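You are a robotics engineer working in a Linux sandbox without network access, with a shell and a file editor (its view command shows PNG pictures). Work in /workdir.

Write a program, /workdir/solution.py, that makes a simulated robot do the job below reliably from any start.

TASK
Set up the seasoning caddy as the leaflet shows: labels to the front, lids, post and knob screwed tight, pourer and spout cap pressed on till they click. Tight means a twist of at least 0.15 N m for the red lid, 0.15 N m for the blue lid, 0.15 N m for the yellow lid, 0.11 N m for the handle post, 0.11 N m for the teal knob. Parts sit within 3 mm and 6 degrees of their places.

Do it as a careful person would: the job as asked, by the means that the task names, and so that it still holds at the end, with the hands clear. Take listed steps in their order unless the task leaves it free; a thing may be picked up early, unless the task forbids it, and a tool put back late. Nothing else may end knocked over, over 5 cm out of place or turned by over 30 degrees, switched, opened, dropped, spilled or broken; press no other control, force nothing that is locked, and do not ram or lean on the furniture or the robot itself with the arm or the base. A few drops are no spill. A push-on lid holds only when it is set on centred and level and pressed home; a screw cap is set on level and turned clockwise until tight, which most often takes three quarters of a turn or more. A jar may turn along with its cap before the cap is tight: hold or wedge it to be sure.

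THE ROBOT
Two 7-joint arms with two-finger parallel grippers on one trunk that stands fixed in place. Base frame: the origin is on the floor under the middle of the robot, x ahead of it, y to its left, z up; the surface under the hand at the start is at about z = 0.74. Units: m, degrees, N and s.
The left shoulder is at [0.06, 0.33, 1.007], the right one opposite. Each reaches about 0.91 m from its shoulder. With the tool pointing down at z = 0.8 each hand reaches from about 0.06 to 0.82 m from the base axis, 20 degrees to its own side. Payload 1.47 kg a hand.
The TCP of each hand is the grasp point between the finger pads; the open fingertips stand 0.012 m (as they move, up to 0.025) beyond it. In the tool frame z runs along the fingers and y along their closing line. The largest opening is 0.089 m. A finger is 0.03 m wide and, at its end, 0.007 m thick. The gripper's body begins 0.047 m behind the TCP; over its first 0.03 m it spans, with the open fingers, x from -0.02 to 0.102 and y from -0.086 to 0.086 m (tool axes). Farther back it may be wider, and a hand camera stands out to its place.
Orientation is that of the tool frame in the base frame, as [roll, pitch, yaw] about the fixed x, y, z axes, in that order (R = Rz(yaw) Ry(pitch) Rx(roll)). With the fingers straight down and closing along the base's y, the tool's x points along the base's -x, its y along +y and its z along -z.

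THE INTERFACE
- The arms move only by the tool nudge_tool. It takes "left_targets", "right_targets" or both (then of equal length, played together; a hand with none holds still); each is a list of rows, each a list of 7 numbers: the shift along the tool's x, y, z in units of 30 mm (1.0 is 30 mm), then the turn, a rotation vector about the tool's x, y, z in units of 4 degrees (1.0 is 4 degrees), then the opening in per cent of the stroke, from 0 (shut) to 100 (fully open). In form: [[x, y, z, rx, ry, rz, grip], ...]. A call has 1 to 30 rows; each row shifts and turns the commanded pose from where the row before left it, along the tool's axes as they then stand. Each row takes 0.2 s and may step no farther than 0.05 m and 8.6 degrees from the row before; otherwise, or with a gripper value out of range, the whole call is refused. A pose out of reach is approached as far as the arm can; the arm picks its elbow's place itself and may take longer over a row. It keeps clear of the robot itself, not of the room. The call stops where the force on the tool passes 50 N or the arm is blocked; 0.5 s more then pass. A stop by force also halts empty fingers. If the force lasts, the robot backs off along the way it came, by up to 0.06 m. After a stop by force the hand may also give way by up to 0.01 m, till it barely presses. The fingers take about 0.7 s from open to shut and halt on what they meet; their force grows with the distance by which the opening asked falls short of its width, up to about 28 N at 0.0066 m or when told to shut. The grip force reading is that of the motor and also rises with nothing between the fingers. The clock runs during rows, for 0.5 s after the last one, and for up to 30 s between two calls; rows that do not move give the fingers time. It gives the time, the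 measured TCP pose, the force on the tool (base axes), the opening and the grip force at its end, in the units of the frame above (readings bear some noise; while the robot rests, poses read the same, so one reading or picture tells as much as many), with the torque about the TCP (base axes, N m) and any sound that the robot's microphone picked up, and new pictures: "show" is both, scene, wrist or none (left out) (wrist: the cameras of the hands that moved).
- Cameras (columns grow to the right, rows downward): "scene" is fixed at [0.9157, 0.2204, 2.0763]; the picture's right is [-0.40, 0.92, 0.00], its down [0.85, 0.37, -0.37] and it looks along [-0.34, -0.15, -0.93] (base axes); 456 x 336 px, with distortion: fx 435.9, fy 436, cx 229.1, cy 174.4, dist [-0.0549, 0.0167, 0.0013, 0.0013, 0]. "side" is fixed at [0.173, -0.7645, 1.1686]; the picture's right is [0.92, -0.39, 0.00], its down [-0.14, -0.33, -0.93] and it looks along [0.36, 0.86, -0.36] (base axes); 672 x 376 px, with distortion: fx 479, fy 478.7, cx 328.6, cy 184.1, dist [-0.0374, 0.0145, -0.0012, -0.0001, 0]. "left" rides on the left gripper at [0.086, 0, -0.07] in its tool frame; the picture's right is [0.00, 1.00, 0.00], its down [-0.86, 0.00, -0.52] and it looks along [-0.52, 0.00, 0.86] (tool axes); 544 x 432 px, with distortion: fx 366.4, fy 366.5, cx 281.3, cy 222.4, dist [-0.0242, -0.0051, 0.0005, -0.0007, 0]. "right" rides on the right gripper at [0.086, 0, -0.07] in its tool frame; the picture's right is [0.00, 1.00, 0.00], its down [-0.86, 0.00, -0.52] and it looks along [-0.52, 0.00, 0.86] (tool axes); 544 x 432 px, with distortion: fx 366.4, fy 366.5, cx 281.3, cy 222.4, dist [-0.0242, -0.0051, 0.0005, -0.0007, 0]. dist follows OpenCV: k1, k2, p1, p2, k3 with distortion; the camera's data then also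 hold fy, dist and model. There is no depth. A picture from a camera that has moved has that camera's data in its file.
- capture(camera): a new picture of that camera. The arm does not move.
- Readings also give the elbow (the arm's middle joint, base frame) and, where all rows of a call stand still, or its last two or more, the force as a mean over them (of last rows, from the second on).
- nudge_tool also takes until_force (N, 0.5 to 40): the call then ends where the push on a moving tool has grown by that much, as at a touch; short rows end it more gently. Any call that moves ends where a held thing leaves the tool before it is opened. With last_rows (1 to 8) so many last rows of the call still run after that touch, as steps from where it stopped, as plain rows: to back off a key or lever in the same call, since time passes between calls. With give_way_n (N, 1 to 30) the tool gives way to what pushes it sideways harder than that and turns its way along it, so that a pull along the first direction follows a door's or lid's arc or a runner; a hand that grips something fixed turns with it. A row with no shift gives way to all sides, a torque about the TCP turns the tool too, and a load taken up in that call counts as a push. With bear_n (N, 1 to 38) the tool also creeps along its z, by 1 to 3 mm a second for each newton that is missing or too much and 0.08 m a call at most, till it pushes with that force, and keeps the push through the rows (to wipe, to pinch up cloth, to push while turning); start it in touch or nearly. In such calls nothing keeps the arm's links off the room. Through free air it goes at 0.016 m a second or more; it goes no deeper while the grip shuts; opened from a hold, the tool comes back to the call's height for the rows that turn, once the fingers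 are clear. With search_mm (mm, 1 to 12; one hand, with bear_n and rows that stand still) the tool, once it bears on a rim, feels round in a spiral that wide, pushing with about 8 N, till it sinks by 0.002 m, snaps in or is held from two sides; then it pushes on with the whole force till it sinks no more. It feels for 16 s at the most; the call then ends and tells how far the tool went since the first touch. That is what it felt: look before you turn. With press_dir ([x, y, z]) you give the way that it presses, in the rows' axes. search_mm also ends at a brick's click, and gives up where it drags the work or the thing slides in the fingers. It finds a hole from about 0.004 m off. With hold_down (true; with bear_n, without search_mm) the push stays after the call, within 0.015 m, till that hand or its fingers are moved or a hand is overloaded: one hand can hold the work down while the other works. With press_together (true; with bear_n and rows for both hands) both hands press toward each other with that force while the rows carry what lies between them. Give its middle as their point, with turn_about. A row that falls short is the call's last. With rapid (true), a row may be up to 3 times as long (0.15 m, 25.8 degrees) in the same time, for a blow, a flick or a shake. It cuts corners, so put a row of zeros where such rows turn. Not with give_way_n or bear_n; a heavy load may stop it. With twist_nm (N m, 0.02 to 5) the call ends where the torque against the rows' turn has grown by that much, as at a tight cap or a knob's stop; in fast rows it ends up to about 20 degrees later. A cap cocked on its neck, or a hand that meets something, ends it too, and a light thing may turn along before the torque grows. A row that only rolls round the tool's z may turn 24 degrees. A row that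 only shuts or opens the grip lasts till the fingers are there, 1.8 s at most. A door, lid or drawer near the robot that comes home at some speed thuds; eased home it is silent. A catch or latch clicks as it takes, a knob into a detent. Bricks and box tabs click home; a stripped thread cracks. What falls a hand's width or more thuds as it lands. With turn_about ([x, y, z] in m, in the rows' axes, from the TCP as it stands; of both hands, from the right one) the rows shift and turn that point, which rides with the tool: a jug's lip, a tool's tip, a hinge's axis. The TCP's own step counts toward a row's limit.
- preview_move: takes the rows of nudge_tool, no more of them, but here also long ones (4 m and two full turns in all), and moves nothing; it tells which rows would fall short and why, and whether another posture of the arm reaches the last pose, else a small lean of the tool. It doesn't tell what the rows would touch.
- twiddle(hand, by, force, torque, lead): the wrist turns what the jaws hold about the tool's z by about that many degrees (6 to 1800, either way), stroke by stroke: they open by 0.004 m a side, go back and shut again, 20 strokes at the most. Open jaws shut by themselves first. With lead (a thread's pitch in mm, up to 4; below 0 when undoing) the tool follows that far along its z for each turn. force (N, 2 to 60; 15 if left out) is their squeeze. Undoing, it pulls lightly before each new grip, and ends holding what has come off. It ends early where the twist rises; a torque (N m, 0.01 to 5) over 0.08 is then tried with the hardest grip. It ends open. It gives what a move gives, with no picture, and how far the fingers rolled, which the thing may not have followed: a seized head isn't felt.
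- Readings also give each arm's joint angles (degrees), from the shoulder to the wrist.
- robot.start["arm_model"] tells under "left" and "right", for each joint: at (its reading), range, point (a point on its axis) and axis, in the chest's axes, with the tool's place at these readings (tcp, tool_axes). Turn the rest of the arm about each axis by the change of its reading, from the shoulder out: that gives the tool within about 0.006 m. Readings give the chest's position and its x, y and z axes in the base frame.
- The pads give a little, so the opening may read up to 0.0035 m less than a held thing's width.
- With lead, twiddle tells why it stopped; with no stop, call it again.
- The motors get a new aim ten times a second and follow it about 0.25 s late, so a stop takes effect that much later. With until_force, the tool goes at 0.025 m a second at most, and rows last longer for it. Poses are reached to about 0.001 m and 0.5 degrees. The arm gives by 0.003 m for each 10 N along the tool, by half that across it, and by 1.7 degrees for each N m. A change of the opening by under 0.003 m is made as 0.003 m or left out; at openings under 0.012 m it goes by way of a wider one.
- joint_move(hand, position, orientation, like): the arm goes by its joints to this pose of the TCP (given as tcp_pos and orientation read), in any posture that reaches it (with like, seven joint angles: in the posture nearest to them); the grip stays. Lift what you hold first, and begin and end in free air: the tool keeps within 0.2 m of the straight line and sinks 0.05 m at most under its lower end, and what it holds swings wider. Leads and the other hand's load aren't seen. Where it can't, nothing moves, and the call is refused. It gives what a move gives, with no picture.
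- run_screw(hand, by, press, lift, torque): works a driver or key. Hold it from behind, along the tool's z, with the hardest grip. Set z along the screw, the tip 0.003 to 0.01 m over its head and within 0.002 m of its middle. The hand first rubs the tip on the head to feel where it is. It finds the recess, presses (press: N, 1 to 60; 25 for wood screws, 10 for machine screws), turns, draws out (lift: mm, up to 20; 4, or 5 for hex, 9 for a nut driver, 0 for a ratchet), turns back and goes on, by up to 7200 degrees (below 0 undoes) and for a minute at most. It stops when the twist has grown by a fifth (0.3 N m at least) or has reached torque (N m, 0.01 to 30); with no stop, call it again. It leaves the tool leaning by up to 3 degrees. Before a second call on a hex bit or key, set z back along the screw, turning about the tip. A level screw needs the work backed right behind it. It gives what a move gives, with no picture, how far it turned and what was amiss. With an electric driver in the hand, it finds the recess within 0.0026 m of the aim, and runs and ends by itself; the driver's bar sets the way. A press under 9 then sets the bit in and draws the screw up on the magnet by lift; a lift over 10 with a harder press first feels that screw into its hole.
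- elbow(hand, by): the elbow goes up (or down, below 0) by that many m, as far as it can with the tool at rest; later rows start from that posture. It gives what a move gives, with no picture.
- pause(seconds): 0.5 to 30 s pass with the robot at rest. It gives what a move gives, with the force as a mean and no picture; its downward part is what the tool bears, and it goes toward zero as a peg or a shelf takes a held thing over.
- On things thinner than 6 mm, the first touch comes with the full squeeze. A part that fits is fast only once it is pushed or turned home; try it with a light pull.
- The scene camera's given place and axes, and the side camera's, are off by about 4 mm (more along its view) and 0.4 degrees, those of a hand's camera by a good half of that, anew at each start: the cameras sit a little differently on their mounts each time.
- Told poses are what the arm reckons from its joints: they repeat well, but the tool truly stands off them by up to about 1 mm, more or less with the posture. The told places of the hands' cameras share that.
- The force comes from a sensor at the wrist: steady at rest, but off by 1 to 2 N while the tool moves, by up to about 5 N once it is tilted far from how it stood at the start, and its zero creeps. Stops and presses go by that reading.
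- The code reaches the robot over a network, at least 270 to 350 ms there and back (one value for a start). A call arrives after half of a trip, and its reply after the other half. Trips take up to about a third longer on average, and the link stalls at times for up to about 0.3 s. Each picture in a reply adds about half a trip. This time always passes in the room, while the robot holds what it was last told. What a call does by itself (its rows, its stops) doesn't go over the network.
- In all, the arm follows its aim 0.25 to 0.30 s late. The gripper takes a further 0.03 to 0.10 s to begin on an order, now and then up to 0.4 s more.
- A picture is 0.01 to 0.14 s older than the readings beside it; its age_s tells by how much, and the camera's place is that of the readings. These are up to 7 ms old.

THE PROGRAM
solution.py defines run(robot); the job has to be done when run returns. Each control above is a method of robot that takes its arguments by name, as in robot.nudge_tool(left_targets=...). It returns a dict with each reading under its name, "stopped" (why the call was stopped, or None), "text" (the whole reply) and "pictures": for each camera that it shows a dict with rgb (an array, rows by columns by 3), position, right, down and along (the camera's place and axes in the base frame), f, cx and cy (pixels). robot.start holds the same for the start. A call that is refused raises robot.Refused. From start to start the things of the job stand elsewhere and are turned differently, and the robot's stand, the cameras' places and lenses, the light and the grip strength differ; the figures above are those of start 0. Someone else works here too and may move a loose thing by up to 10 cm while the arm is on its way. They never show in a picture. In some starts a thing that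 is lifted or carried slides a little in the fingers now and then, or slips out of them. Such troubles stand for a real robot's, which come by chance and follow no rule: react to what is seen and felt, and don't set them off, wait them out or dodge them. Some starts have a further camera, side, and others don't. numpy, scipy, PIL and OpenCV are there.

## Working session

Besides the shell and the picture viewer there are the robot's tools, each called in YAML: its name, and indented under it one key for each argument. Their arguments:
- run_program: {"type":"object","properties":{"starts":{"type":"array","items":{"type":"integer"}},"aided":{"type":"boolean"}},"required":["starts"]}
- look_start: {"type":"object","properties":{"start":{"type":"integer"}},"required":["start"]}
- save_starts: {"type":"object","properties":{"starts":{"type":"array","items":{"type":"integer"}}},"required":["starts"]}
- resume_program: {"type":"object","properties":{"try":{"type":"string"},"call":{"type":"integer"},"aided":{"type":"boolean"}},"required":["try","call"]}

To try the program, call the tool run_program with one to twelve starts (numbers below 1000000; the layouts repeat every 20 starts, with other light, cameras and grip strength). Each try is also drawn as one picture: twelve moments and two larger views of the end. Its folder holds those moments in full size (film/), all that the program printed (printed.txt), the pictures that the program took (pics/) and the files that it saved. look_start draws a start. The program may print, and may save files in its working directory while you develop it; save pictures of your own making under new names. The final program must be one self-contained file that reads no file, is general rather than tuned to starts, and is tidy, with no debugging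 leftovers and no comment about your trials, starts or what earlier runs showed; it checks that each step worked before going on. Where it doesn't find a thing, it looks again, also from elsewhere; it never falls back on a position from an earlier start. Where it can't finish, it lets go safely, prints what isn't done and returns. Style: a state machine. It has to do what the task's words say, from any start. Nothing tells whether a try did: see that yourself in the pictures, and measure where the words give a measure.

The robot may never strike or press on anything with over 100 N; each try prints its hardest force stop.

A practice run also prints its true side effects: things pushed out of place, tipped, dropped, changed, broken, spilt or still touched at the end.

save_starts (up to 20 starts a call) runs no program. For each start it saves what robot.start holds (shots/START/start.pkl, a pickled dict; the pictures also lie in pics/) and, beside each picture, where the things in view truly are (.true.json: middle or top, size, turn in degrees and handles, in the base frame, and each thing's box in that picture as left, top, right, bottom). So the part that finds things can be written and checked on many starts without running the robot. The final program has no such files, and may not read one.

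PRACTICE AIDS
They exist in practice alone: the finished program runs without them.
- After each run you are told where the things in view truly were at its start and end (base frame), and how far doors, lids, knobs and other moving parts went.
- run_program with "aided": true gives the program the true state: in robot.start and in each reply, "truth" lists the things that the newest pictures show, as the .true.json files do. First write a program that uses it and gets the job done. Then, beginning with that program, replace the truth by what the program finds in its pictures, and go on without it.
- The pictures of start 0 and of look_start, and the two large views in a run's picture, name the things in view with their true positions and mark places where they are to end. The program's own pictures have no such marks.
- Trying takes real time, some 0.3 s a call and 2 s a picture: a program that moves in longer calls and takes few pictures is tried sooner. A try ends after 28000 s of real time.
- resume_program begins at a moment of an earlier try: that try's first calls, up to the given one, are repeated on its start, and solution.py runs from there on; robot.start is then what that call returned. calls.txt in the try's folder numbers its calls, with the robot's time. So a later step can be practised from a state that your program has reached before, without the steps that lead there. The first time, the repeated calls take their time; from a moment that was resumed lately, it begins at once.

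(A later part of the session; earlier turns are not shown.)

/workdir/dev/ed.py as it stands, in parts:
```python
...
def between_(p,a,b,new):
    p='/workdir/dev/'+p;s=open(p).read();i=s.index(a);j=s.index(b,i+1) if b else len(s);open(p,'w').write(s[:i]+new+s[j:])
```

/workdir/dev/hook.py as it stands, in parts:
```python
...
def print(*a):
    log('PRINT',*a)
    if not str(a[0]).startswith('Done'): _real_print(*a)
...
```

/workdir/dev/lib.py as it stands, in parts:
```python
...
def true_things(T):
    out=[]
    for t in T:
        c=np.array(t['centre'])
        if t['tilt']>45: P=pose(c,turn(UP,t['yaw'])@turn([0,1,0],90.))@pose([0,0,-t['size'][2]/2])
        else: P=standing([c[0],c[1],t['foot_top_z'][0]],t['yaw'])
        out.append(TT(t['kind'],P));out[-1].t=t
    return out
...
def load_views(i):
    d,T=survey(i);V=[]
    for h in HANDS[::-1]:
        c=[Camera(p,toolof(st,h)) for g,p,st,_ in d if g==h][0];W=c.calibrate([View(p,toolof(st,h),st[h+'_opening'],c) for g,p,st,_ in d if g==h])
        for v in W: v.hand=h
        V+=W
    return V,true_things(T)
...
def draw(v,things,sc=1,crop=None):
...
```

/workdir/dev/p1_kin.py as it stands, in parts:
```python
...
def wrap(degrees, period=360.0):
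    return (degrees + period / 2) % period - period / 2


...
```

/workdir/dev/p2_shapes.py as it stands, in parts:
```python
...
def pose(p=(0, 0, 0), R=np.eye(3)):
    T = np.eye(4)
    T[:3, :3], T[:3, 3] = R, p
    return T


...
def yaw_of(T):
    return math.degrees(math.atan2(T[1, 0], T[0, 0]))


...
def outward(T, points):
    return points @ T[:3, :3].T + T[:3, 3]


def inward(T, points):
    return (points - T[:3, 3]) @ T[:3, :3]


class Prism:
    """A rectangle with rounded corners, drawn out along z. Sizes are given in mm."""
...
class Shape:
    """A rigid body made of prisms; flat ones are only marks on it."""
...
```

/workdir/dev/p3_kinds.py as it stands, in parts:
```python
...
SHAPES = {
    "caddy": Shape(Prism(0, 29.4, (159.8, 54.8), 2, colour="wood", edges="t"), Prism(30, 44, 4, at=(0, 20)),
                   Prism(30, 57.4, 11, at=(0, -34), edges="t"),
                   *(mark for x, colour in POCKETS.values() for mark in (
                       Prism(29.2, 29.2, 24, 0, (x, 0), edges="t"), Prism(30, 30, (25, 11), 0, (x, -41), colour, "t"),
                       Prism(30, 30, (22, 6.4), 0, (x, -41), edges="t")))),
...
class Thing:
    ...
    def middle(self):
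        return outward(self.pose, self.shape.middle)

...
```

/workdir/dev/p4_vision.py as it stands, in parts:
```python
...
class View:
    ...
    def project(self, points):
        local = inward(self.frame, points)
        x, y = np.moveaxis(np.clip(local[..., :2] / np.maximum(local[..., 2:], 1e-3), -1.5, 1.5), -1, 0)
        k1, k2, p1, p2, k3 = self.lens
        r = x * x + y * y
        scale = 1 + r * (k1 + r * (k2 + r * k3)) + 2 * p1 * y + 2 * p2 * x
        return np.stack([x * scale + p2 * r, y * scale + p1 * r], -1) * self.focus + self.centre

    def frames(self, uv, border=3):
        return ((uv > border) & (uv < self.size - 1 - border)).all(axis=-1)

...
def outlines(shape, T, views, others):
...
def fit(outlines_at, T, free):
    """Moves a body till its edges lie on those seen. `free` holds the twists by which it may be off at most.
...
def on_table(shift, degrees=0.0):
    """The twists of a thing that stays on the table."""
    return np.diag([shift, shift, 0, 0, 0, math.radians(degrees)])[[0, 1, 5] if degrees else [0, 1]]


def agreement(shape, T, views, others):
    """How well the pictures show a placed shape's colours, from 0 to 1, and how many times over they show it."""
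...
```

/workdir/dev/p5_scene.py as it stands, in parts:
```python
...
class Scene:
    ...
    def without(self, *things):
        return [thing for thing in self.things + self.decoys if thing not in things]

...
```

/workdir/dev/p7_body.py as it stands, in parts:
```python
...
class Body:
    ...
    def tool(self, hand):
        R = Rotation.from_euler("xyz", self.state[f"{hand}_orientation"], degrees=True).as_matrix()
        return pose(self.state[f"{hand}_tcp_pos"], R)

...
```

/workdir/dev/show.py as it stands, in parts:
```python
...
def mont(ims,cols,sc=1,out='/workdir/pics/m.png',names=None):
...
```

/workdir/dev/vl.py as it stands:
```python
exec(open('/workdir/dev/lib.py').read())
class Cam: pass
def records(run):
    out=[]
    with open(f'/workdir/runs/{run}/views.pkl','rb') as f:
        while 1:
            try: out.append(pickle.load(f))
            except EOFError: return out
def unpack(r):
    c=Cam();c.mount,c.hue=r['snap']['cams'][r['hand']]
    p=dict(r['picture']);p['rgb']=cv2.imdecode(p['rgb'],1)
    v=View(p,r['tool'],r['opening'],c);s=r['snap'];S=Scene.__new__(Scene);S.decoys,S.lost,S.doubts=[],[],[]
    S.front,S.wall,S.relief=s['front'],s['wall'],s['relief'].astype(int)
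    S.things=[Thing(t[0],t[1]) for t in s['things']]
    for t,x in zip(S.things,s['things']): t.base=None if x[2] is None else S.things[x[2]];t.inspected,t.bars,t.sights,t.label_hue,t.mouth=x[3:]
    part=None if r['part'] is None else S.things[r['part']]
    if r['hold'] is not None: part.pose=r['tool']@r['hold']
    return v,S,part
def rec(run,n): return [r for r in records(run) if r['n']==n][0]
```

View /workdir/pics/m.png

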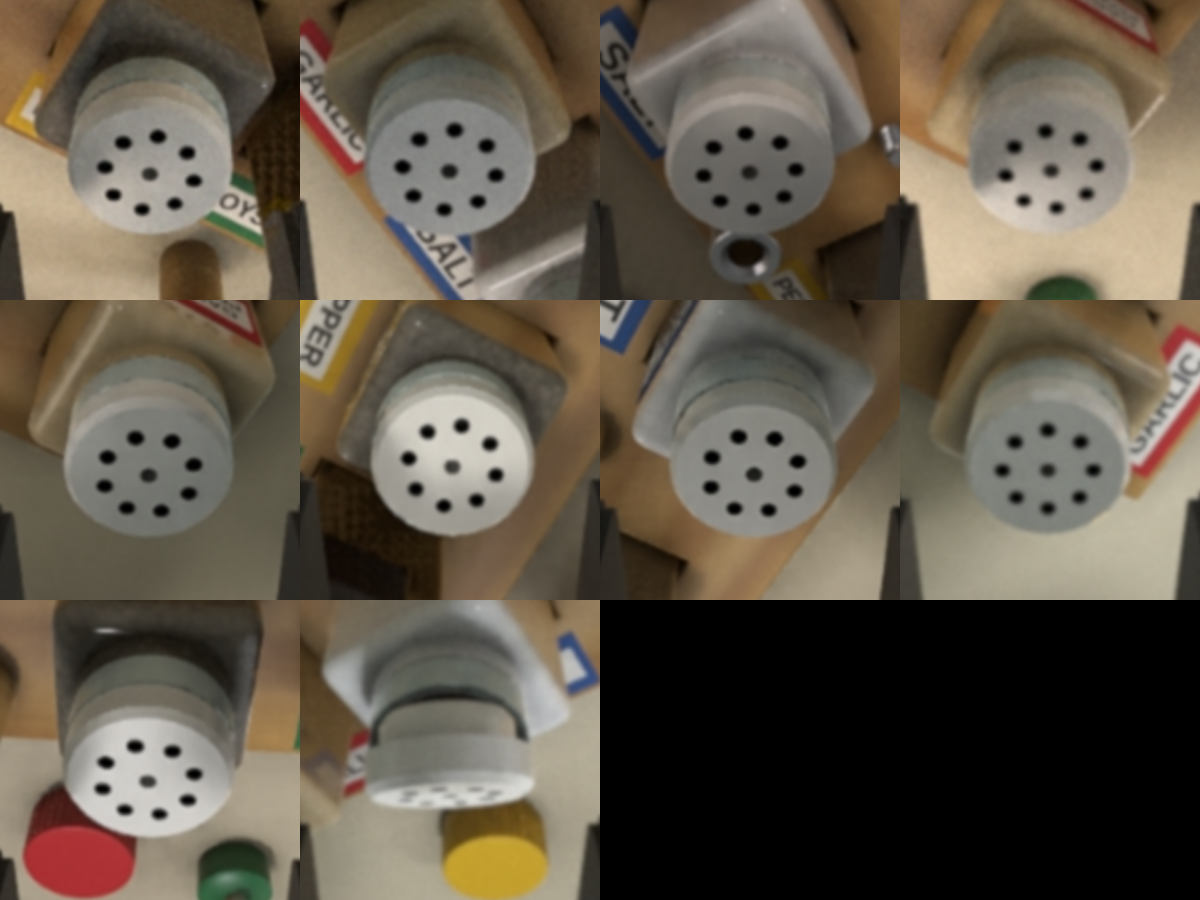

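```bash
cd /workdir && cat dev/p2_shapes.py; sed -n 60,110p runs/023_start0/log.txt | cut -c1-170; cat > /tmp/a.py <<'E'
exec(open('/workdir/dev/vl.py').read())
v,S,p=unpack(rec('023_start0',172))
o=S.without(p)
print([ (t.kind,t.middle.round(3)) for t in o])
print(p.pose, len(outlines(p.shape,p.pose,[v],o)), agreement(p.shape,p.pose,[v],o))
print(fit(lambda at: outlines(p.shape, at, [v], o), p.pose, np.diag([0.001, 0.001, 0.012, 0, 0, 0])[:3]))
E
python3 /tmp/a.py
```

```text
EDGE_SPACING = 0.0025
FAINT = 0.06


def pose(p=(0, 0, 0), R=np.eye(3)):
    T = np.eye(4)
    T[:3, :3], T[:3, 3] = R, p
    return T


def standing(p, yaw):
    return pose(p, turn(UP, yaw))


def raised(T, by):
    return pose(T[:3, 3] + by * UP, T[:3, :3])


def yaw_of(T):
    return math.degrees(math.atan2(T[1, 0], T[0, 0]))


def tilt_of(T):
    return math.degrees(math.acos(np.clip(T[2, 2], -1, 1)))


def outward(T, points):
    return points @ T[:3, :3].T + T[:3, 3]


def inward(T, points):
    return (points - T[:3, 3]) @ T[:3, :3]


class Prism:
    """A rectangle with rounded corners, drawn out along z. Sizes are given in mm."""

    def __init__(self, foot, top, half, corner=None, at=(0, 0), colour=None, edges="", facing_front=False):
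        half_x, half_y = np.broadcast_to(half, 2)
        self.half = np.array([half_x, half_y, (top - foot) / 2]) / 1000
        self.corner = (min(half_x, half_y) if corner is None else corner) / 1000
        self.frame = pose(R=turn([1, 0, 0], 90.0 * facing_front)) @ pose(np.array([*at, (foot + top) / 2]) / 1000)
        self.colour, self.edges = colour, edges
        self.solid = top > foot
        self.ring, self.normals = self.rim(max(12, int(self.girth() / EDGE_SPACING)))

    def rim(self, count):
        """Evenly spread points round the section, with their outward normals."""
        angle = np.arange(0.0, 360.0, 3.0) + 1.5
        normals = heading(angle)
        line = np.sign(normals) * (self.half - self.corner) + self.corner * normals
        line, normals = np.vstack([line, line[:1]]), np.vstack([normals, normals[:1]])
        way = np.r_[0, np.cumsum(np.linalg.norm(np.diff(line, axis=0), axis=1) + 1e-9)]
        where = (np.arange(count) + 0.5) * way[-1] / count
        points, normals = (np.stack([np.interp(where, way, c) for c in a.T], 1) for a in (line, normals))
        return points, unit(normals)

    def girth(self):
        return 4 * (self.half[0] + self.half[1] - 2 * self.corner) + 2 * math.pi * self.corner

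    def wire(self):
        """Points on both rims and on four lines between them."""
        spacing = 0.006
        rim = self.rim(max(8, int(self.girth() / spacing)))[0]
        diagonal = heading(np.arange(45.0, 360.0, 90.0))
        corners = np.sign(diagonal) * (self.half - self.corner) + self.corner * diagonal
        heights = np.linspace(-1, 1, 2 + int(2 * self.half[2] / spacing)) * self.half[2]
        points = [rim + z * UP for z in heights[[0, -1]]] + [corners + z * UP for z in heights]
        return outward(self.frame, np.vstack(points))

    def edge_points(self, eye):
        """Points and directions of the edges that face an eye: top rim, bottom rim and side outlines."""
        eye, height = inward(self.frame, eye), self.half[2]
        facing = (dot(eye - self.ring, self.normals) > 0) & self.solid
        points, tangents = [np.zeros((0, 3))], [np.zeros((0, 3))]
        for name, sign in (("t", 1), ("b", -1)):
            if name in self.edges:
                shown = facing | (sign * eye[2] > height)
                points.append(self.ring[shown] + sign * height * UP)
                tangents.append(np.cross(UP, self.normals[shown]))
        if "s" in self.edges and facing.any():
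            bearing = angle_about(UP, -eye * [1, 1, 0], self.ring - eye * [1, 1, 0])
            heights = np.arange(EDGE_SPACING / 2 - height, height, EDGE_SPACING)[:, None] * UP
            points += [self.ring[side] + heights for side in (bearing.argmin(), bearing.argmax())]
            tangents += [np.tile(UP, (2 * len(heights), 1))]
        return outward(self.frame, np.vstack(points)), np.vstack(tangents) @ self.frame[:3, :3].T

    def skin(self):
        """Points on the top and the side, away from their edges, with their normals."""
        inset = min(0.0022, self.half[0] / 2)
        rim, normals = self.rim(int(np.clip(self.girth() / 0.007, 8, 60)))
        points = [(rim - inset * normals) * size + self.half[2] * UP for size in (1, 0.6)]
        facing = [np.tile(UP, (len(rim) * len(points), 1))]
        for z in np.arange(0.004 - self.half[2], self.half[2] - 0.002, 0.009):
            points.append(rim + z * UP)
            facing.append(normals)
        return outward(self.frame, np.vstack(points)), np.vstack(facing) @ self.frame[:3, :3].T

    def distance(self, points):
        q = np.abs(inward(self.frame, points)) - self.half
        x, y, z = q[..., 0] + self.corner, q[..., 1] + self.corner, q[..., 2]
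        side = np.hypot(np.maximum(x, 0), np.maximum(y, 0)) + np.minimum(np.maximum(x, y), 0) - self.corner
        return np.hypot(np.maximum(side, 0), np.maximum(z, 0)) + np.minimum(np.maximum(side, z), 0)

    def hides(self, eye, points, grown):
        """Whether the prism, grown by a margin, stands between the eye and each point."""
        eye, half = inward(self.frame, eye), np.maximum(self.half + grown, 1e-5)
        ray = inward(self.frame, points) - eye + 1e-12
        low, high = (-half - eye) / ray, (half - eye) / ray
        enter, leave = np.minimum(low, high).max(axis=1), np.maximum(low, high).min(axis=1)
        radius = np.hypot(*(self.half[:2] - self.corner)) + self.corner + grown
        a, b = dot(ray[:, :2], ray[:, :2]), ray[:, :2] @ eye[:2]
        root = np.sqrt(np.maximum(b * b - a * (eye[:2] @ eye[:2] - radius ** 2), 0))
        return np.maximum(np.maximum(enter, (-b - root) / a), 0) < np.minimum(np.minimum(leave, (root - b) / a), 1)


class Shape:
    """A rigid body made of prisms; flat ones are only marks on it."""

    def __init__(self, *prisms, in_sight=None):
        self.prisms = prisms
        self.solids = [prism for prism in prisms if prism.solid]
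        self.in_sight = self.solids[:in_sight]
        self.wire = np.vstack([prism.wire for prism in self.solids])
        self.low, self.high = self.wire.min(axis=0), self.wire.max(axis=0)
        self.middle = (self.low + self.high) / 2
        self.radius = np.linalg.norm(self.wire - self.middle, axis=1).max()

    def paint(self):
        """For each coloured prism, the points of its surface that no later prism covers, and their normals."""
        parts = []
        for i, prism in enumerate(self.prisms):
            if prism.colour:
                points, normals = prism.skin()
                bare = np.all([np.ones(len(points))] + [p.distance(points) > 0.001 for p in self.prisms[i + 1:]], 0)
                parts.append((prism, points[bare], normals[bare]))
        return parts

    def distance(self, points):
        return np.min([prism.distance(points) for prism in self.solids], axis=0)

    def nearest(self, points, within):
        close = points[((points > self.low - within) & (points < self.high + within)).all(axis=1)]
        return min(within, self.distance(close).min()) if len(close) else within

    def gap(self, T, other, other_T, within):
        """The distance between two placed shapes, or `within` if it is larger."""
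        apart = np.linalg.norm(outward(T, self.middle) - outward(other_T, other.middle))
        if apart > self.radius + other.radius + within:
            return within
        relative = np.linalg.solve(T, other_T)
        return min(self.nearest(outward(relative, other.wire), within),
                   other.nearest(inward(relative, self.wire), within))


@functools.lru_cache(maxsize=None)
def gripper_shape(millimetres):
    half = millimetres / 2
    tip = 55 * math.cos(math.asin((half - 9) / 55)) - 29.9
    fingers = [Prism(foot, top, (width, out / 2), 0, (0, side * (half + out / 2)))
               for foot, top, width, out in ((tip - 12, tip, 16, 7.5), (tip - 40, tip - 12, 16, 14),
                                             (tip - 56, tip - 38, 16, 26), (-85, tip - 56, 12, 44))
               for side in (1, -1)]
    return Shape(*fingers, Prism(-90, -43, (30, 53), 10), Prism(-180, -90, (38, 53), 25), Prism(-250, -180, 42),
                 Prism(-120, -78, (15, 22), 0, (-45, 0)), Prism(-104, -60, (24, 18), 0, (90, 0)),
                 Prism(-128, -90, (25, 15), 0, (55, 0)), in_sight=6)


def gripper(opening):
    return gripper_shape(round(opening * 1000))
 114    229 seat cruet left tilt 10 yaw -1 q [41. 53. -1. 56. -6. 64. 41.]
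 115    230     hold off 0.8 x -10.3 z 75.2 err [-0.3  0.2 -0.2] tilt 0.1/0.0 dyaw -2.4
 117    236     nudge_tool {'until_force': 5} stopped in row 20 (left hand): the force on the tool changed by as muc [] z 0.8259 op 0.0460 F [ 0. -1. -2.] Mz 0.00
 119    239 check cruet left
 125    251     refit caddy 0.51 shown 0.68 moved [ 0.9 -1.8] err [-0.  -0.5 -0.3] tilt 0.0/0.0 dyaw -0.6
 125    251     check cruet 0.42 [ 0.   0.7 -0.5] err [-0.5 -0.8 -0.8] tilt 0.0/0.0 dyaw 0.4
 125    251 PRINT Done: cruet on the caddy.
 125    251 choose  left
 125    251 inspect pepper left
 125    251 plan pepper left
 125    251 approach pepper left tilt 0 yaw 158 q [ 67.  24. -83. 127.  30.  54. 124.]
 130    265     refit caddy 0.75 shown 0.18 moved [-1.6  0.8] err [-1.6  0.3 -0.3] tilt 0.0/0.0 dyaw 0.0
 130    265     refit pepper 0.51 shown 0.61 moved [-1.5 -0.3] err [-1.1 -0.8 -0.3] tilt 0.0/0.0 dyaw -0.8
 132    269     refit pepper 0.32 shown 0.60 moved [-0.6  0.5] err [-1.7 -0.3 -0.3] tilt 0.0/0.0 dyaw 0.8
 132    269     refit pepper 0.32 shown 0.60 moved [ 0. -0.] err [-1.7 -0.3 -0.3] tilt 0.0/0.0 dyaw 0.7
 134    275     nudge_tool {'until_force': 4.0}  [] z 0.8048 op 0.0545 F [-0. -0.  0.] Mz 0.01
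 134    275 grasp pepper left
 137    281     hold off 1.8 x -1.5 z 65.3 err [-0.4 -0.2 -1.1] tilt 0.2/0.0 dyaw -0.1
 137    281 carry pepper left
 141    292 seat pepper left tilt 0 yaw 89 q [ 34.  51.   0.  59.  -0.  71. 123.]
 142    293     hold off 0.8 x -2.2 z 65.5 err [ 0.1 -0.5 -1.2] tilt 0.3/0.0 dyaw 0.0
 142    293     refit caddy 0.66 shown 0.14 moved [0.9 0.6] err [-0.7  0.9 -0.3] tilt 0.0/0.0 dyaw -0.1
 142    293     refit sifter 0.47 shown 0.57 moved [-1.7  7.3] err [-6.2 -2.6  0.1] tilt 0.0/0.0 dyaw -0.0
 144    299     nudge_tool {'until_force': 5} stopped in row 20 (left hand): the force on the tool changed by as muc [] z 0.8146 op 0.0460 F [-0. -2. -1.] Mz -0.02
 146    303 check pepper left
 147    304     refit caddy 0.64 shown 0.27 moved [0.5 0.4] err [-0.2  1.2 -0.3] tilt 0.0/0.0 dyaw -0.3
 147    304     check pepper 0.41 [ 0.3 -0.5 -2.1] err [-0.1 -0.2 -2.3] tilt 0.0/0.0 dyaw -0.3
 147    304 PRINT Done: pepper on the caddy.
 147    304 choose  left
 147    304 inspect sifter left
 147    304 plan sifter left
 147    304 approach sifter right tilt 0 yaw 60 q [ 32.  25.   1. 111.  -1.  44. -27.]
 156    319     refit sifter 0.66 shown 0.65 moved [6.8 3.8] err [0.6 1.2 0.1] tilt 0.0/0.0 dyaw -0.0
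 158    324     refit sifter 0.60 shown 0.60 moved [-0.   0.3] err [0.6 1.5 0.1] tilt 0.0/0.0 dyaw -0.0
 158    324     refit sifter 0.60 shown 0.60 moved [ 0. -0.] err [0.6 1.5 0.1] tilt 0.0/0.0 dyaw -0.0
 160    328     nudge_tool {'until_force': 4.0}  [] z 0.7748 op 0.0520 F [-0.  0.  0.] Mz 0.01
 160    328 grasp sifter right
 163    333     hold off 0.1 x 0.1 z 35.1 err [ 0.8  1.1 -0.1] tilt 0.0/0.0 dyaw 0.0
 163    333 carry sifter right
 166    338 seat sifter right tilt 0 yaw 29 q [26. 36.  0. 78.  0. 67. -3.]
 167    339     hold off 0.1 x 0.1 z 35.1 err [1.2 0.4 0.2] tilt 0.1/0.0 dyaw -0.0
 167    339     refit pepper 0.52 shown 0.46 moved [0.8 0.8] err [ 0.6  0.2 -0.3] tilt 0.0/0.0 dyaw 1.0
 169    344     nudge_tool {'until_force': 5} stopped in row 14 (right hand): the force on the tool changed by as mu [] z 0.8630 op 0.0352 F [0. 0. 1.] Mz 0.01
 171    347 check sifter right
 172    348     refit pepper 0.45 shown 0.04 moved [-0.6  0. ] err [ 0.   0.2 -0.3] tilt 0.0/0.0 dyaw 1.1
 172    348     check sifter 0.00 [0. 0. 0.] err [-0.1  0.2  0.1] tilt 0.0/0.0 dyaw -0.0
 172    348 PRINT Trouble in 'check': the sifter isn't on the pepper
 172    348 recover sifter right
 173    350 choose sifter right
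 173    350 search sifter right
 186    372 choose sifter right
[('caddy', array([0.63, 0.  , 0.77])), ('sifter', array([ 0.46, -0.2 ,  0.75])), ('red lid', array([ 0.46, -0.07,  0.75])), ('knob', array([ 0.58, -0.27,  0.76])), ('sifter', array([0.49, 0.29, 0.75])), ('yellow lid', array([0.47, 0.1 , 0.75])), ('blue lid', array([ 0.45, -0.  ,  0.75])), ('cap', array([ 0.52, -0.17,  0.75])), ('post', array([ 0.54, -0.12,  0.81])), ('garlic', array([0.63, 0.13, 0.79])), ('salt', array([0.63, 0.06, 0.79])), ('pourer', array([ 0.59, -0.2 ,  0.76])), ('cruet', array([ 0.63, -0.12,  0.81])), ('pepper', array([ 0.63, -0.05,  0.79])), ('spoon', array([ 0.52, -0.39,  0.8 ]))]
[[ 1.    0.    0.    0.63]
 [-0.    1.    0.   -0.05]
 [ 0.    0.    1.    0.83]
 [ 0.    0.    0.    1.  ]] 1 (np.float64(0.6791865087198687), np.float64(0.584318919272918))
(array([[ 1.  ,  0.  ,  0.  ,  0.63],
       [-0.  ,  1.  ,  0.  , -0.05],
       [ 0.  ,  0.  ,  1.  ,  0.83],
       [ 0.  ,  0.  ,  0.  ,  1.  ]]), np.float64(0.5472404189203379))
```

```bash
cd /workdir
cat > /tmp/a.py <<'E'
exec(open('/workdir/dev/vl.py').read())
ims=[]
for run in ['023_start0','023_start4','023_start5','023_start12']:
    R=[r for r in records(run) if r['state']=='approach' and r['part'] is not None and r['snap']['things'][r['part']][0]=='cruet']
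    for r in R[-2:]:
        v,S,p=unpack(r);t=[x for x in true_things(r['truth']) if x.kind=='cruet'][0];print(run,r['n'])
        ims.append(draw(v,[t],2,(t,400)))
mont(ims,4)
E
python3 /tmp/a.py
```

```text
023_start0 103
023_start0 105
023_start4 80
023_start4 82
023_start5 123
023_start5 125
023_start12 190
023_start12 192
```

View /workdir/pics/m.png

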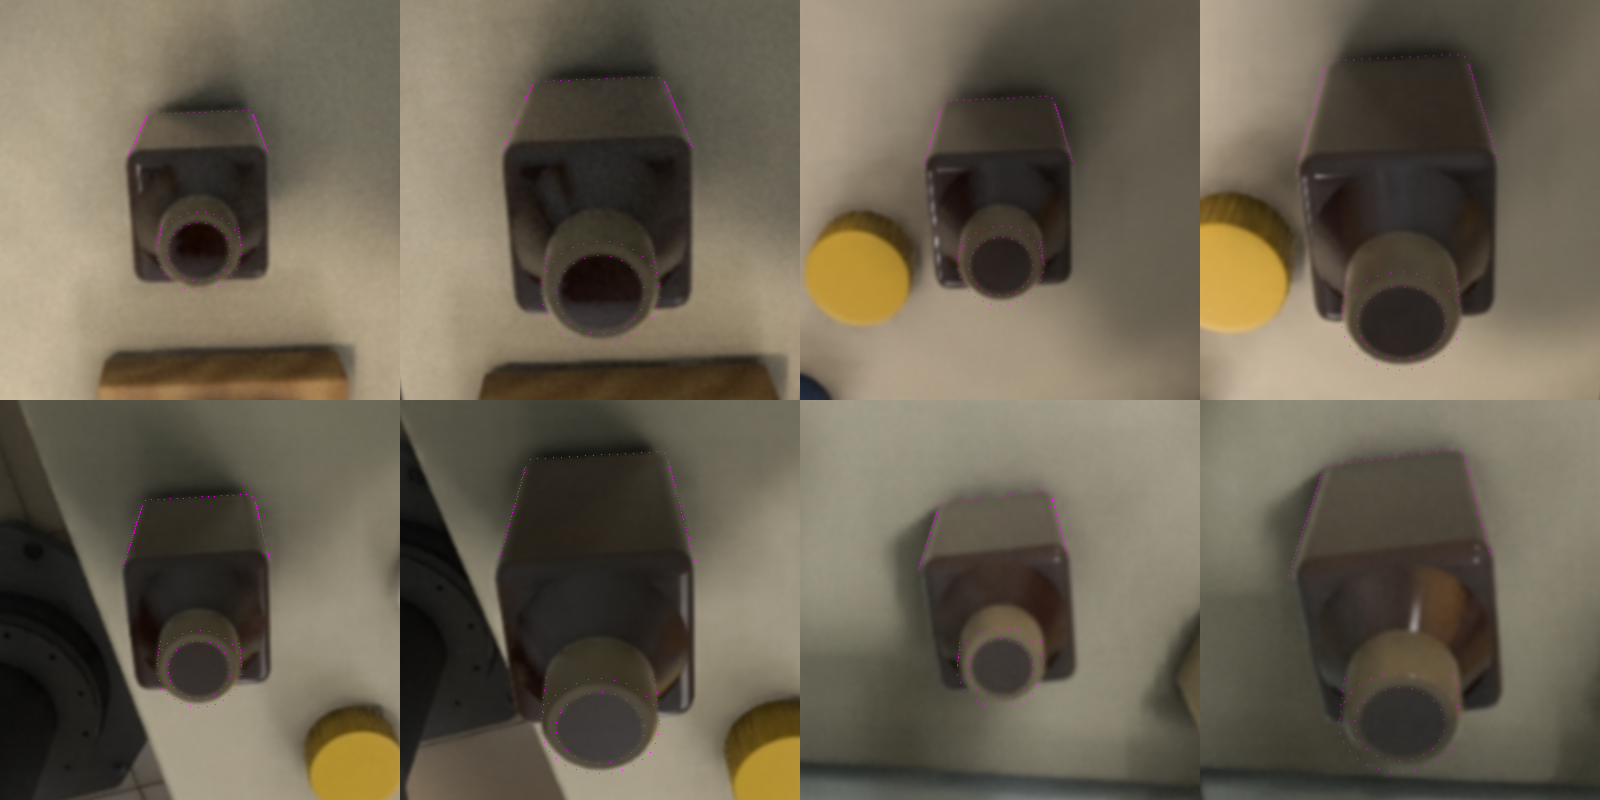

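```bash
cd /workdir && cat > dev/dims2.py <<'E'
exec(open('/workdir/dev/vl.py').read())
def cases(kinds,runs,states=('approach',),near=0.26):
    out=[]
    for run in runs:
        for r in records(run):
            if r['state'] not in states or r['hold'] is not None: continue
            tt=true_things(r['truth']);v=None
            for t in tt:
                if t.kind in kinds and t.t['tilt']<3:
                    v=v or unpack(r)[0];c=np.array(t.t['centre'])
                    if np.linalg.norm(c-v.eye)<near and v.frames(v.project(c),90):
                        out.append((v,t,[x for x in tt if x is not t and x.kind in SHAPES],run,r['n']))
    return out
def score(shape,C,deg,ret=False):
    res=[]
    for v,t,o,*_ in C:
        T,s=fit(lambda T:outlines(shape,T,[v],o),t.pose,on_table(.003,deg))
        d=v.tool[:3,:3].T@(T-t.pose)[:3,3]*1e3
        res.append([s,d[0],d[1],wrap(yaw_of(T)-yaw_of(t.pose))])
    res=np.array(res)
    return res if ret else res[:,0].mean()
def tune(make,p,steps,C,deg,rounds=2):
    p=np.array(p,float);best=score(make(*p),C,deg)
    for k in range(rounds):
        for i,st in enumerate(steps):
            for sg in (1,-1):
                while True:
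                    q=p.copy();q[i]+=sg*st/(1+k);s=score(make(*q),C,deg)
                    if s<=best: break
                    p,best=q,s
    r=score(make(*p),C,deg,True);print(p,'%.3f'%best,'mean',r.mean(0),'sd',r.std(0),'max',np.abs(r).max(0));return p
RUNS=['023_start0','023_start4','023_start5','023_start12']
E
cat > /tmp/a.py <<'E'
exec(open('/workdir/dev/dims2.py').read())
C=[c for c in cases(['cruet'],RUNS) if c[1].pose[2,3]<.745];print(len(C))
r=score(SHAPES['cruet'],C,8,True);print(r.mean(0),r.std(0))
for z in (70,74,78,82):
  tune(lambda b,t,h,c,nr,nt,mr,mz:Shape(Prism(b,t,h,c,edges='bst'),Prism(79,94,15),Prism(94,nt,nr,edges='st'),Prism(mz,mz,mr,edges='t')),[1,z,22.7,4,12,110.5,8.9,111.7],[1,1,.3,1,.3,1,.3,1],C,8)
E
time python3 /tmp/a.py &
cat > /tmp/b.py <<'E'
exec(open('/workdir/dev/dims2.py').read())
C=[c for c in cases(['pepper','salt','garlic'],RUNS,near=.21) if c[1].pose[2,3]<.745];print(len(C))
r=score(SHAPES['salt'],C,8,True);print(r.mean(0),r.std(0))
for z in (67,):
  tune(lambda b,t,h,c,nr,nt,mr,mz:Shape(Prism(b,t,h,c,edges='bst'),Prism(t,nt,nr,edges='st'),Prism(mz,mz,mr,edges='t')),[0,z,22.8,3,17.9,85.5,14.9,85.2],[1,1,.3,1,.3,1,.3,1],C,8)
E
time python3 /tmp/b.py; wait
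```

```text
13
[ 0.32  0.39 -0.1   0.32] [0.03 0.41 0.44 0.85]
[-2.  65.  22.8  5.  17.6 86.  14.9 85.2] 0.411 mean [ 0.41  0.87 -0.11  0.4 ] sd [0.03 0.61 0.52 0.74] max [0.45 1.62 1.26 1.91]
7
[ 0.37  0.38  0.24 -1.15] [0.04 0.99 0.37 4.01]
[  2.   70.   22.7   4.   12.  110.5   9.2 111.2] 0.353 mean [ 0.35 -0.61  0.18  0.7 ] sd [0.02 0.94 0.6  0.82] max [0.38 1.62 0.87 2.07]
[ -0.5   76.    22.85   5.5   12.3  107.5    8.6  110.7 ] 0.561 mean [ 0.56 -0.14  0.09  0.46] sd [0.09 0.37 0.27 0.6 ] max [0.69 0.72 0.56 1.69]
[  4.    78.5   22.4    6.    12.15 110.     9.05 111.7 ] 0.505 mean [0.5 1.2 0.1 0.5] sd [0.05 0.28 0.31 0.66] max [0.6  1.64 0.66 1.71]
[  3.    78.    22.55   6.5   12.15 110.     8.45 112.7 ] 0.565 mean [0.57 1.   0.11 0.4 ] sd [0.05 0.23 0.3  0.61] max [0.64 1.41 0.65 1.5 ]
real	0m28.009s
user	0m27.274s
sys	0m0.317s

real	0m36.817s
user	0m44.814s
sys	0m0.320s
```

```bash
cd /workdir && cat > /tmp/b.py <<'E'
exec(open('/workdir/dev/dims2.py').read())
C=[c for c in cases(['pepper','salt','garlic'],RUNS,near=.22) if c[1].pose[2,3]<.745];print(len(C))
ims=[]
for v,t,o,*_ in C[::2][:8]:
    t.pose=fit(lambda T:outlines(t.shape,T,[v],o),t.pose,on_table(.003,5))[0]
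    ims.append(draw(v,[t],2,(t,400)))
mont(ims,4)
C=[c for c in cases(['pepper','salt','garlic'],RUNS,near=.26) if c[1].pose[2,3]<.745];print(len(C))
for b,z,c in ((2,66,6),(2,64,6)):
  tune(lambda b,t,h,c,nr,nt,mr,mz:Shape(Prism(b,t,h,c,edges='bst'),Prism(t+3,nt,nr,edges='st'),Prism(mz,mz,mr,edges='t')),[b,z,22.8,c,17.9,85.5,14.9,85.2],[1,1,.3,1,.3,1,.3,1],C,8)
E
time python3 /tmp/b.py
```

```text
13
14
[ 4.5  65.5  22.65  4.   17.75 85.5  14.45 85.2 ] 0.486 mean [ 0.49  1.32 -0.08  0.43] sd [0.05 0.4  0.41 0.58] max [0.56 2.06 1.01 1.64]
[ 4.5  65.5  22.8   7.   17.75 85.5  14.45 85.2 ] 0.464 mean [ 0.46  1.33 -0.07  0.33] sd [0.06 0.4  0.41 0.87] max [0.57 2.12 0.98 2.47]
real	0m24.951s
user	0m45.682s
sys	0m0.587s
```

View /workdir/pics/m.png

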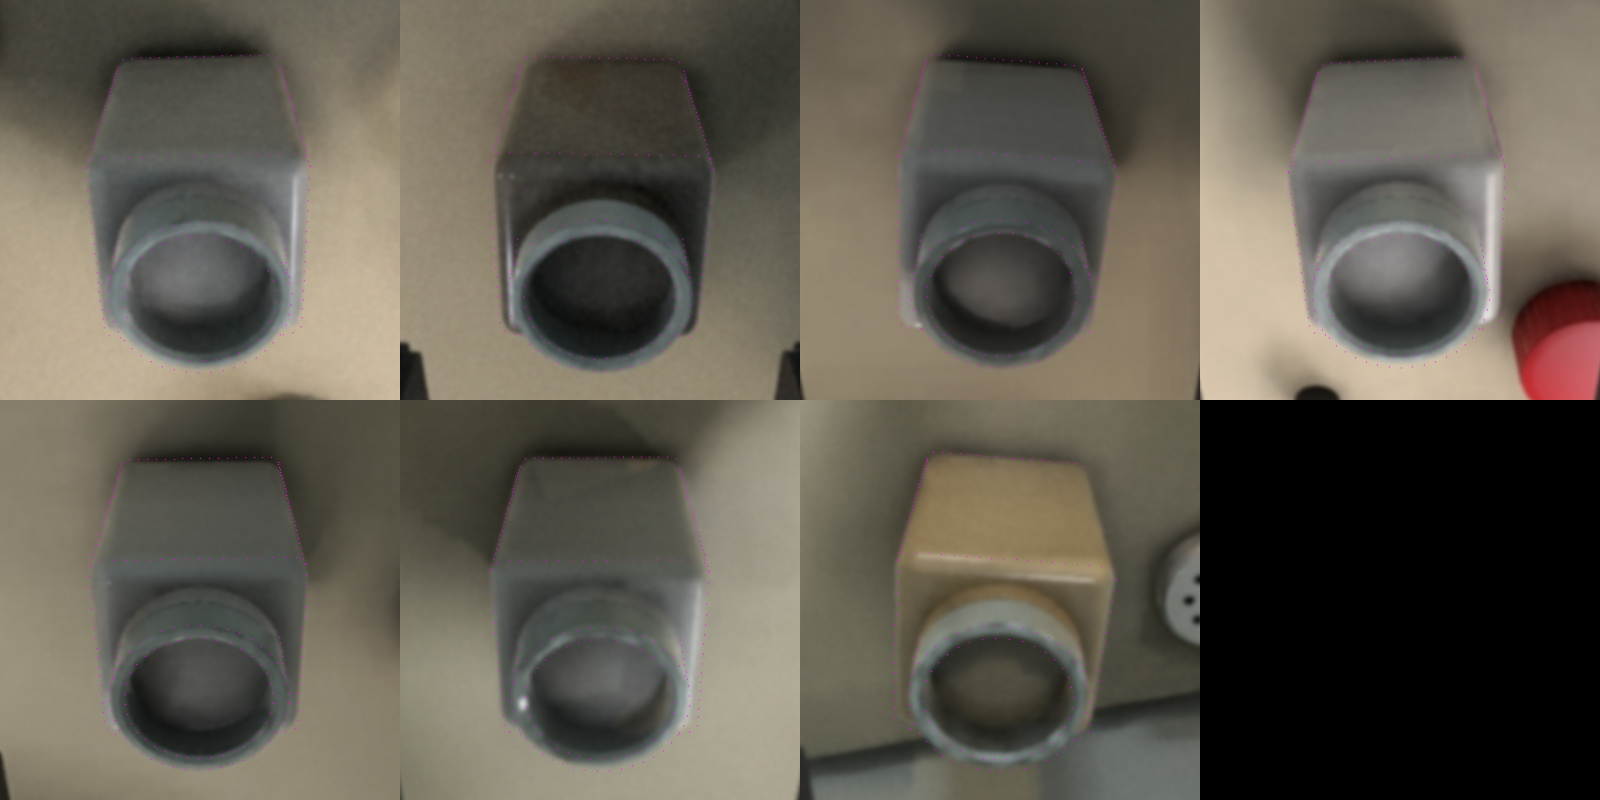

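```bash
cd /workdir && cat > /tmp/b.py <<'E'
exec(open('/workdir/dev/dims2.py').read())
for run in RUNS:
  C=cases(['red lid','blue lid','yellow lid','cap','post','pourer','knob','sifter'],[run],states=('approach','check','inspect','search'),near=.5)
  C=[c for c in C if c[1].pose[2,3]<.745 and c[0].tool[2,2]<-.97]
  R=np.array([np.r_[score(c[1].shape,[c],0,True)[0],np.linalg.norm(c[1].pose[:3,3]-c[0].eye),inward(c[0].tool,c[1].pose[:3,3])[0],c[0].tool[1,3]>0] for c in C]);R=R[R[:,0]>.45]
  for lo,hi in ((0,.2),(.2,.28),(.28,.36),(.36,.5)):
    m=(R[:,4]>lo)&(R[:,4]<=hi)
    if m.any(): print(run,lo,hi,m.sum(),'dx,dy',R[m,1:3].mean(0),'sd',R[m,1:3].std(0))
E
time python3 /tmp/b.py
```

```text
023_start0 0 0.2 1 dx,dy [ 0.87 -0.45] sd [0. 0.]
023_start0 0.2 0.28 3 dx,dy [1.3  0.35] sd [0.46 0.38]
023_start0 0.28 0.36 15 dx,dy [ 1.19 -0.57] sd [0.45 0.36]
023_start0 0.36 0.5 19 dx,dy [ 1.31 -0.43] sd [0.4  0.61]
023_start4 0 0.2 2 dx,dy [1.31 0.36] sd [0.18 0.59]
023_start4 0.2 0.28 3 dx,dy [0.45 0.21] sd [0.19 0.63]
023_start4 0.28 0.36 13 dx,dy [ 1.5  -0.12] sd [1.04 0.57]
023_start4 0.36 0.5 17 dx,dy [2.47 0.07] sd [1.51 0.54]
023_start5 0 0.2 7 dx,dy [ 0.94 -0.27] sd [0.4  0.19]
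023_start5 0.2 0.28 3 dx,dy [ 1.52 -0.51] sd [0.32 0.3 ]
023_start5 0.28 0.36 23 dx,dy [ 1.1  -0.51] sd [0.77 0.34]
023_start5 0.36 0.5 11 dx,dy [ 1.03 -0.49] sd [1.25 0.34]
023_start12 0 0.2 1 dx,dy [1.65 0.28] sd [0. 0.]
023_start12 0.2 0.28 1 dx,dy [2.24 0.32] sd [0. 0.]
023_start12 0.28 0.36 11 dx,dy [ 1.41 -0.39] sd [0.74 0.52]
023_start12 0.36 0.5 5 dx,dy [ 2.19 -0.78] sd [1.23 1.09]
real	0m4.331s
user	0m3.969s
sys	0m0.497s
```

```bash
cd /workdir && cat > /tmp/b.py <<'E'
exec(open('/workdir/dev/dims2.py').read())
A=[]
def add(v,t,o):
    s=score(t.shape,[(v,t,o)],0,True)[0]
    if s[0]>.5:
        m=outward(t.pose,t.shape.middle);ray=v.tool[:3,:3].T@(m-v.eye);A.append([s[1],s[2],ray[0]/ray[2],ray[1]/ray[2],ray[2],v.tool[2,2]])
K=['red lid','blue lid','yellow lid','cap','pourer','knob']
for run in RUNS:
  for c in cases(K,[run],states=('approach','check','inspect','search'),near=.5):
    if c[0].tool[2,2]<-.99: add(*c[:3])
for i in range(20):
  V,TH=load_views(i)
  for v in V:
    for t in TH:
      if t.kind in K and t.t['tilt']<3 and v.tool[2,2]<-.98 and v.frames(v.project(t.pose[:3,3]),40): add(v,t,[x for x in TH if x is not t])
A=np.array(A);print(len(A));np.save('/tmp/A.npy',A)
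from scipy.optimize import least_squares as ls
X=np.c_[np.ones(len(A)),A[:,2],A[:,4]*(1+A[:,2]**2),A[:,3]*A[:,4]]
r=ls(lambda p:X@p-A[:,0],np.zeros(4),loss='soft_l1',f_scale=.7);print(r.x,np.std(r.fun),np.sqrt(np.diag(np.linalg.inv(X.T@X))))
X=np.c_[np.ones(len(A)),A[:,3],A[:,4],A[:,2]*A[:,4]]
r=ls(lambda p:X@p-A[:,1],np.zeros(4),loss='soft_l1',f_scale=.7);print(r.x,np.std(r.fun),np.sqrt(np.diag(np.linalg.inv(X.T@X))))
E
export OMP_NUM_THREADS=1 OPENBLAS_NUM_THREADS=1; time python3 /tmp/b.py
```

```text
427
[ 0.89 -0.31  0.17 -1.  ] 1.1897764562487527 [0.17 0.24 0.47 0.4 ]
[-0.36 -0.22  0.19  0.63] 0.9785077518893797 [0.24 0.14 0.71 0.54]
real	0m11.818s
user	0m10.518s
sys	0m0.830s
```

```bash
cd /workdir && cat > /tmp/e.py <<'E'
exec(open('/workdir/dev/ed.py').read())
between_('dev/p4_vision.py','FINGER_OUTLINE = ','\n\n\ndef sample','''FINGER_OUTLINE = np.array([[(11.0, 44.4, 11.15), (-9.0, 44.4, 11.15)], [(-14.95, 44.4, 7.0), (-14.95, 44.4, -9.0)],
                           [(13.95, 48.0, 11.75), (13.95, 51.5, 11.75)], [(13.95, 52.45, 11.0), (13.95, 52.45, -1.0)],
                           [(13.95, 53.4, -7.0), (13.95, 53.4, -16.0)]])''')
E
cat dev/ed.py; python3 /tmp/e.py; sed -n 1,14p dev/p4_vision.py
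# old runs: shift the stored mounts
sed -i "s/c=Cam();c.mount,c.hue=r\['snap'\]\['cams'\]\[r\['hand'\]\]/c=Cam();c.mount,c.hue=r['snap']['cams'][r['hand']]\n    if r.get('old'): c.mount=pose([-.00105,0,0])@c.mount/; s/try: out.append(pickle.load(f))/try: out.append(dict(pickle.load(f),old=int(run[:3])<24))/" dev/vl.py; cat dev/vl.py | head -14
```

```text
def sub(p,a,b,n=1):
    p='/workdir/dev/'+p;s=open(p).read();assert s.count(a)>=1,(p,a);open(p,'w').write(s.replace(a,b) if n==0 else s.replace(a,b,n))
def between_(p,a,b,new):
    p='/workdir/dev/'+p;s=open(p).read();i=s.index(a);j=s.index(b,i+1) if b else len(s);open(p,'w').write(s[:i]+new+s[j:])


TINT = np.array([[1, -1, 0], [0, -1, 1], [1 / 3, 1 / 3, 1 / 3]], np.float32)
CAMERA_PLACE = np.array([0.086, 0, -0.07])
# Straight pieces of a wide open finger's outline as the camera sees it, in mm along the tool's axes.
FINGER_OUTLINE = np.array([[(12.0, 44.4, 11.15), (-8.0, 44.4, 11.15)], [(-13.9, 44.4, 7.0), (-13.9, 44.4, -9.0)],
                           [(15.0, 48.0, 11.75), (15.0, 51.5, 11.75)], [(15.0, 52.45, 11.0), (15.0, 52.45, -1.0)],
                           [(15.0, 53.4, -7.0), (15.0, 53.4, -16.0)]])


def sample(image, uv):
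    """The picture's values at any array of pixel places."""
    flat = np.resize(uv.reshape(-1, 2).astype(np.float32), (uv.size // 1024 + 1, 512, 2))
    values = cv2.remap(image, flat, None, cv2.INTER_LINEAR, borderMode=cv2.BORDER_REPLICATE)
exec(open('/workdir/dev/lib.py').read())
class Cam: pass
def records(run):
    out=[]
    with open(f'/workdir/runs/{run}/views.pkl','rb') as f:
        while 1:
            try: out.append(dict(pickle.load(f),old=int(run[:3])<24))
            except EOFError: return out
def unpack(r):
    c=Cam();c.mount,c.hue=r['snap']['cams'][r['hand']]
    if r.get('old'): c.mount=pose([-.00105,0,0])@c.mount
    p=dict(r['picture']);p['rgb']=cv2.imdecode(p['rgb'],1)
    v=View(p,r['tool'],r['opening'],c);s=r['snap'];S=Scene.__new__(Scene);S.decoys,S.lost,S.doubts=[],[],[]
    S.front,S.wall,S.relief=s['front'],s['wall'],s['relief'].astype(int)Traceback (most recent call last):
  File "/tmp/e.py", line 2, in <module>
    between_('dev/p4_vision.py','FINGER_OUTLINE = ','\n\n\ndef sample','''FINGER_OUTLINE = np.array([[(11.0, 44.4, 11.15), (-9.0, 44.4, 11.15)], [(-14.95, 44.4, 7.0), (-14.95, 44.4, -9.0)],
    ~~~~~~~~^^^^^^^^^^^^^^^^^^^^^^^^^^^^^^^^^^^^^^^^^^^^^^^^^^^^^^^^^^^^^^^^^^^^^^^^^^^^^^^^^^^^^^^^^^^^^^^^^^^^^^^^^^^^^^^^^^^^^^^^^^^^^^^^^^^^^^^^^^^^^^^^^^^^^^^^^^^^^^^^^^^^^^^^^^^^^^^^^
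                               [(13.95, 48.0, 11.75), (13.95, 51.5, 11.75)], [(13.95, 52.45, 11.0), (13.95, 52.45, -1.0)],
                               ^^^^^^^^^^^^^^^^^^^^^^^^^^^^^^^^^^^^^^^^^^^^^^^^^^^^^^^^^^^^^^^^^^^^^^^^^^^^^^^^^^^^^^^^^^^
                               [(13.95, 53.4, -7.0), (13.95, 53.4, -16.0)]])''')
                               ^^^^^^^^^^^^^^^^^^^^^^^^^^^^^^^^^^^^^^^^^^^^^^^^^
  File "<string>", line 4, in between_
FileNotFoundError: [Errno 2] No such file or directory: '/workdir/dev/dev/p4_vision.py'
```

```bash
cd /workdir && sed -i "s#'dev/p4_vision.py'#'p4_vision.py'#" /tmp/e.py && python3 /tmp/e.py && export OMP_NUM_THREADS=1 OPENBLAS_NUM_THREADS=1 && cat > /tmp/a.py <<'E'
exec(open('/workdir/dev/dims2.py').read())
ST=('approach','check','inspect','seat','set_down')
def go(kinds,make,p,st,deg=0,near=.3,f=lambda c:True):
    C=[c for c in cases(kinds,RUNS,ST,near) if f(c)][:24];r=score(SHAPES[kinds[0]],C,deg,True);print(kinds,len(C),'now',r.mean(0),r.std(0));tune(make,p,st,C,deg)
low=lambda c:c[1].pose[2,3]<.745
if sys.argv[1]=='a':
  go(['cruet'],lambda b,t,h,c,nr,nt,mr,mz:Shape(Prism(b,t,h,c,edges='bst'),Prism(79,94,15),Prism(94,nt,nr,edges='st'),Prism(mz,mz,mr,edges='t')),[3,78,22.55,6,12.15,110.5,8.6,112],[1,.7,.3,1,.3,1,.3,1],8,f=low)
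  go(['sifter'],lambda b,t,r:Shape(Prism(0,b,14),Prism(b,t,r,edges='bst')),[7.5,16.3,17.1],[.6,.6,.3],near=.25)
  go(['cap'],lambda b,t,r,t2,r2:Shape(Prism(b,t,r,edges='bst'),Prism(t,t2,r2,edges='t')),[0,18,8.8,22,6.4],[.6,.6,.3,.6,.3])
  go(['knob'],lambda a,b,c,d,e,f,g:Shape(Prism(0,a,b,edges='bs'),Prism(c,d,e,edges='bs'),Prism(d,f,g,edges='t')),[16,12.9,16.5,30,20.4,34,17.8],[1,.3,.6,.6,.3,.6,.4])
else:
  go(['salt','pepper','garlic'],lambda b,t,h,c,nr,nt,mr,mz:Shape(Prism(b,t,h,c,edges='bst'),Prism(t+3,nt,nr,edges='st'),Prism(mz,mz,mr,edges='t')),[4,65.5,22.65,4,17.75,85.5,14.45,85.2],[1,.7,.3,1,.3,.7,.3,.7],8,f=low)
  go(['red lid','blue lid','yellow lid'],lambda b,t,r:Shape(Prism(b,t,r,edges='bst')),[0,22.5,21.9],[.6,.6,.3],near=.25)
  go(['pourer'],lambda b,t,r,r2,t2:Shape(Prism(b,t,r,edges='bst'),Prism(t,t2,r2,edges='s')),[0,16.5,15.9,4,38],[.6,.6,.3,.3,1])
  go(['post'],lambda t,r,r2:Shape(Prism(0,t,r,edges='bst'),Prism(130,142,r2,edges='s')),[129.8,12.45,4],[.6,.3,.3])
E
python3 /tmp/a.py a & python3 /tmp/a.py b > /tmp/o; wait; cat /tmp/o
```

```text
['cruet'] 10 now [ 0.34 -0.51  0.18 -0.66] [0.06 0.89 0.52 4.15]
[  2.5   77.3   22.55   5.    12.15 109.5    8.45 112.  ] 0.544 mean [ 0.54 -0.28  0.13  0.19] sd [0.09 0.35 0.32 0.66] max [0.71 0.72 0.65 1.63]
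['sifter'] 24 now [ 0.37  0.24 -0.15  0.  ] [0.13 0.4  0.46 0.  ]
[ 6.9 18.4 17.1] 0.464 mean [ 0.46  1.17 -0.09  0.  ] sd [0.18 1.05 0.76 0.  ] max [0.78 2.67 2.24 0.  ]
['cap'] 9 now [ 0.55 -0.47 -0.29  0.  ] [0.17 0.42 0.26 0.  ]
[-0.3  18.9   8.8  22.    5.95] 0.652 mean [ 0.65 -0.2  -0.27  0.  ] sd [0.19 0.31 0.23 0.  ] max [0.85 0.67 0.56 0.  ]
['knob'] 15 now [ 0.3  -0.68 -0.4   0.  ] [0.06 0.57 0.38 0.  ]
[16.  12.9 14.1 30.6 20.7 33.4 17.8] 0.346 mean [ 0.35 -1.47 -0.44  0.  ] sd [0.06 0.9  0.37 0.  ] max [0.48 2.44 1.11 0.  ]
['salt', 'pepper', 'garlic'] 24 now [ 0.35 -0.38 -0.2   0.3 ] [0.07 0.44 0.38 1.11]
[ 4.   65.85 22.65  3.5  17.75 85.5  14.6  85.2 ] 0.498 mean [ 0.5   0.09 -0.22  0.14] sd [0.08 0.39 0.36 0.55] max [0.69 0.92 1.1  1.68]
['red lid', 'blue lid', 'yellow lid'] 24 now [ 0.61 -0.01 -0.18  0.  ] [0.08 0.42 0.38 0.  ]
[ 0.3 22.5 21.9] 0.616 mean [ 0.62  0.03 -0.17  0.  ] sd [0.07 0.42 0.39 0.  ] max [0.75 0.9  0.98 0.  ]
['pourer'] 11 now [ 0.6  -0.56 -0.28  0.  ] [0.1  0.35 0.26 0.  ]
[ 0.9 16.5 15.9  4.6 39. ] 0.716 mean [ 0.72 -0.44 -0.31  0.  ] sd [0.06 0.39 0.29 0.  ] max [0.78 1.15 1.06 0.  ]
['post'] 24 now [ 0.59  0.17 -0.33  0.  ] [0.19 0.56 0.29 0.  ]
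[130.4   12.45   4.  ] 0.601 mean [ 0.6   0.29 -0.35  0.  ] sd [0.18 0.53 0.29 0.  ] max [0.84 1.08 0.99 0.  ]
```

```bash
cd /workdir && cat > /tmp/b.py <<'E'
exec(open('/workdir/dev/dims2.py').read())
ims=[]
for k,n in (('sifter',.2),('knob',.3)):
  C=cases([k],RUNS,('approach','inspect'),near=n);print(len(C));C.sort(key=lambda c:np.linalg.norm(c[0].eye-c[1].pose[:3,3]))
  for v,t,o,*_ in C[:8 if k=='sifter' else 4]:
    t.pose=fit(lambda T:outlines(t.shape,T,[v],o),t.pose,on_table(.002))[0]
    ims.append(draw(v,[t],3,(t,360)))
mont(ims,4)
E
time python3 /tmp/b.py
```

```text
10
10
real	0m3.640s
user	0m3.348s
sys	0m0.473s
```

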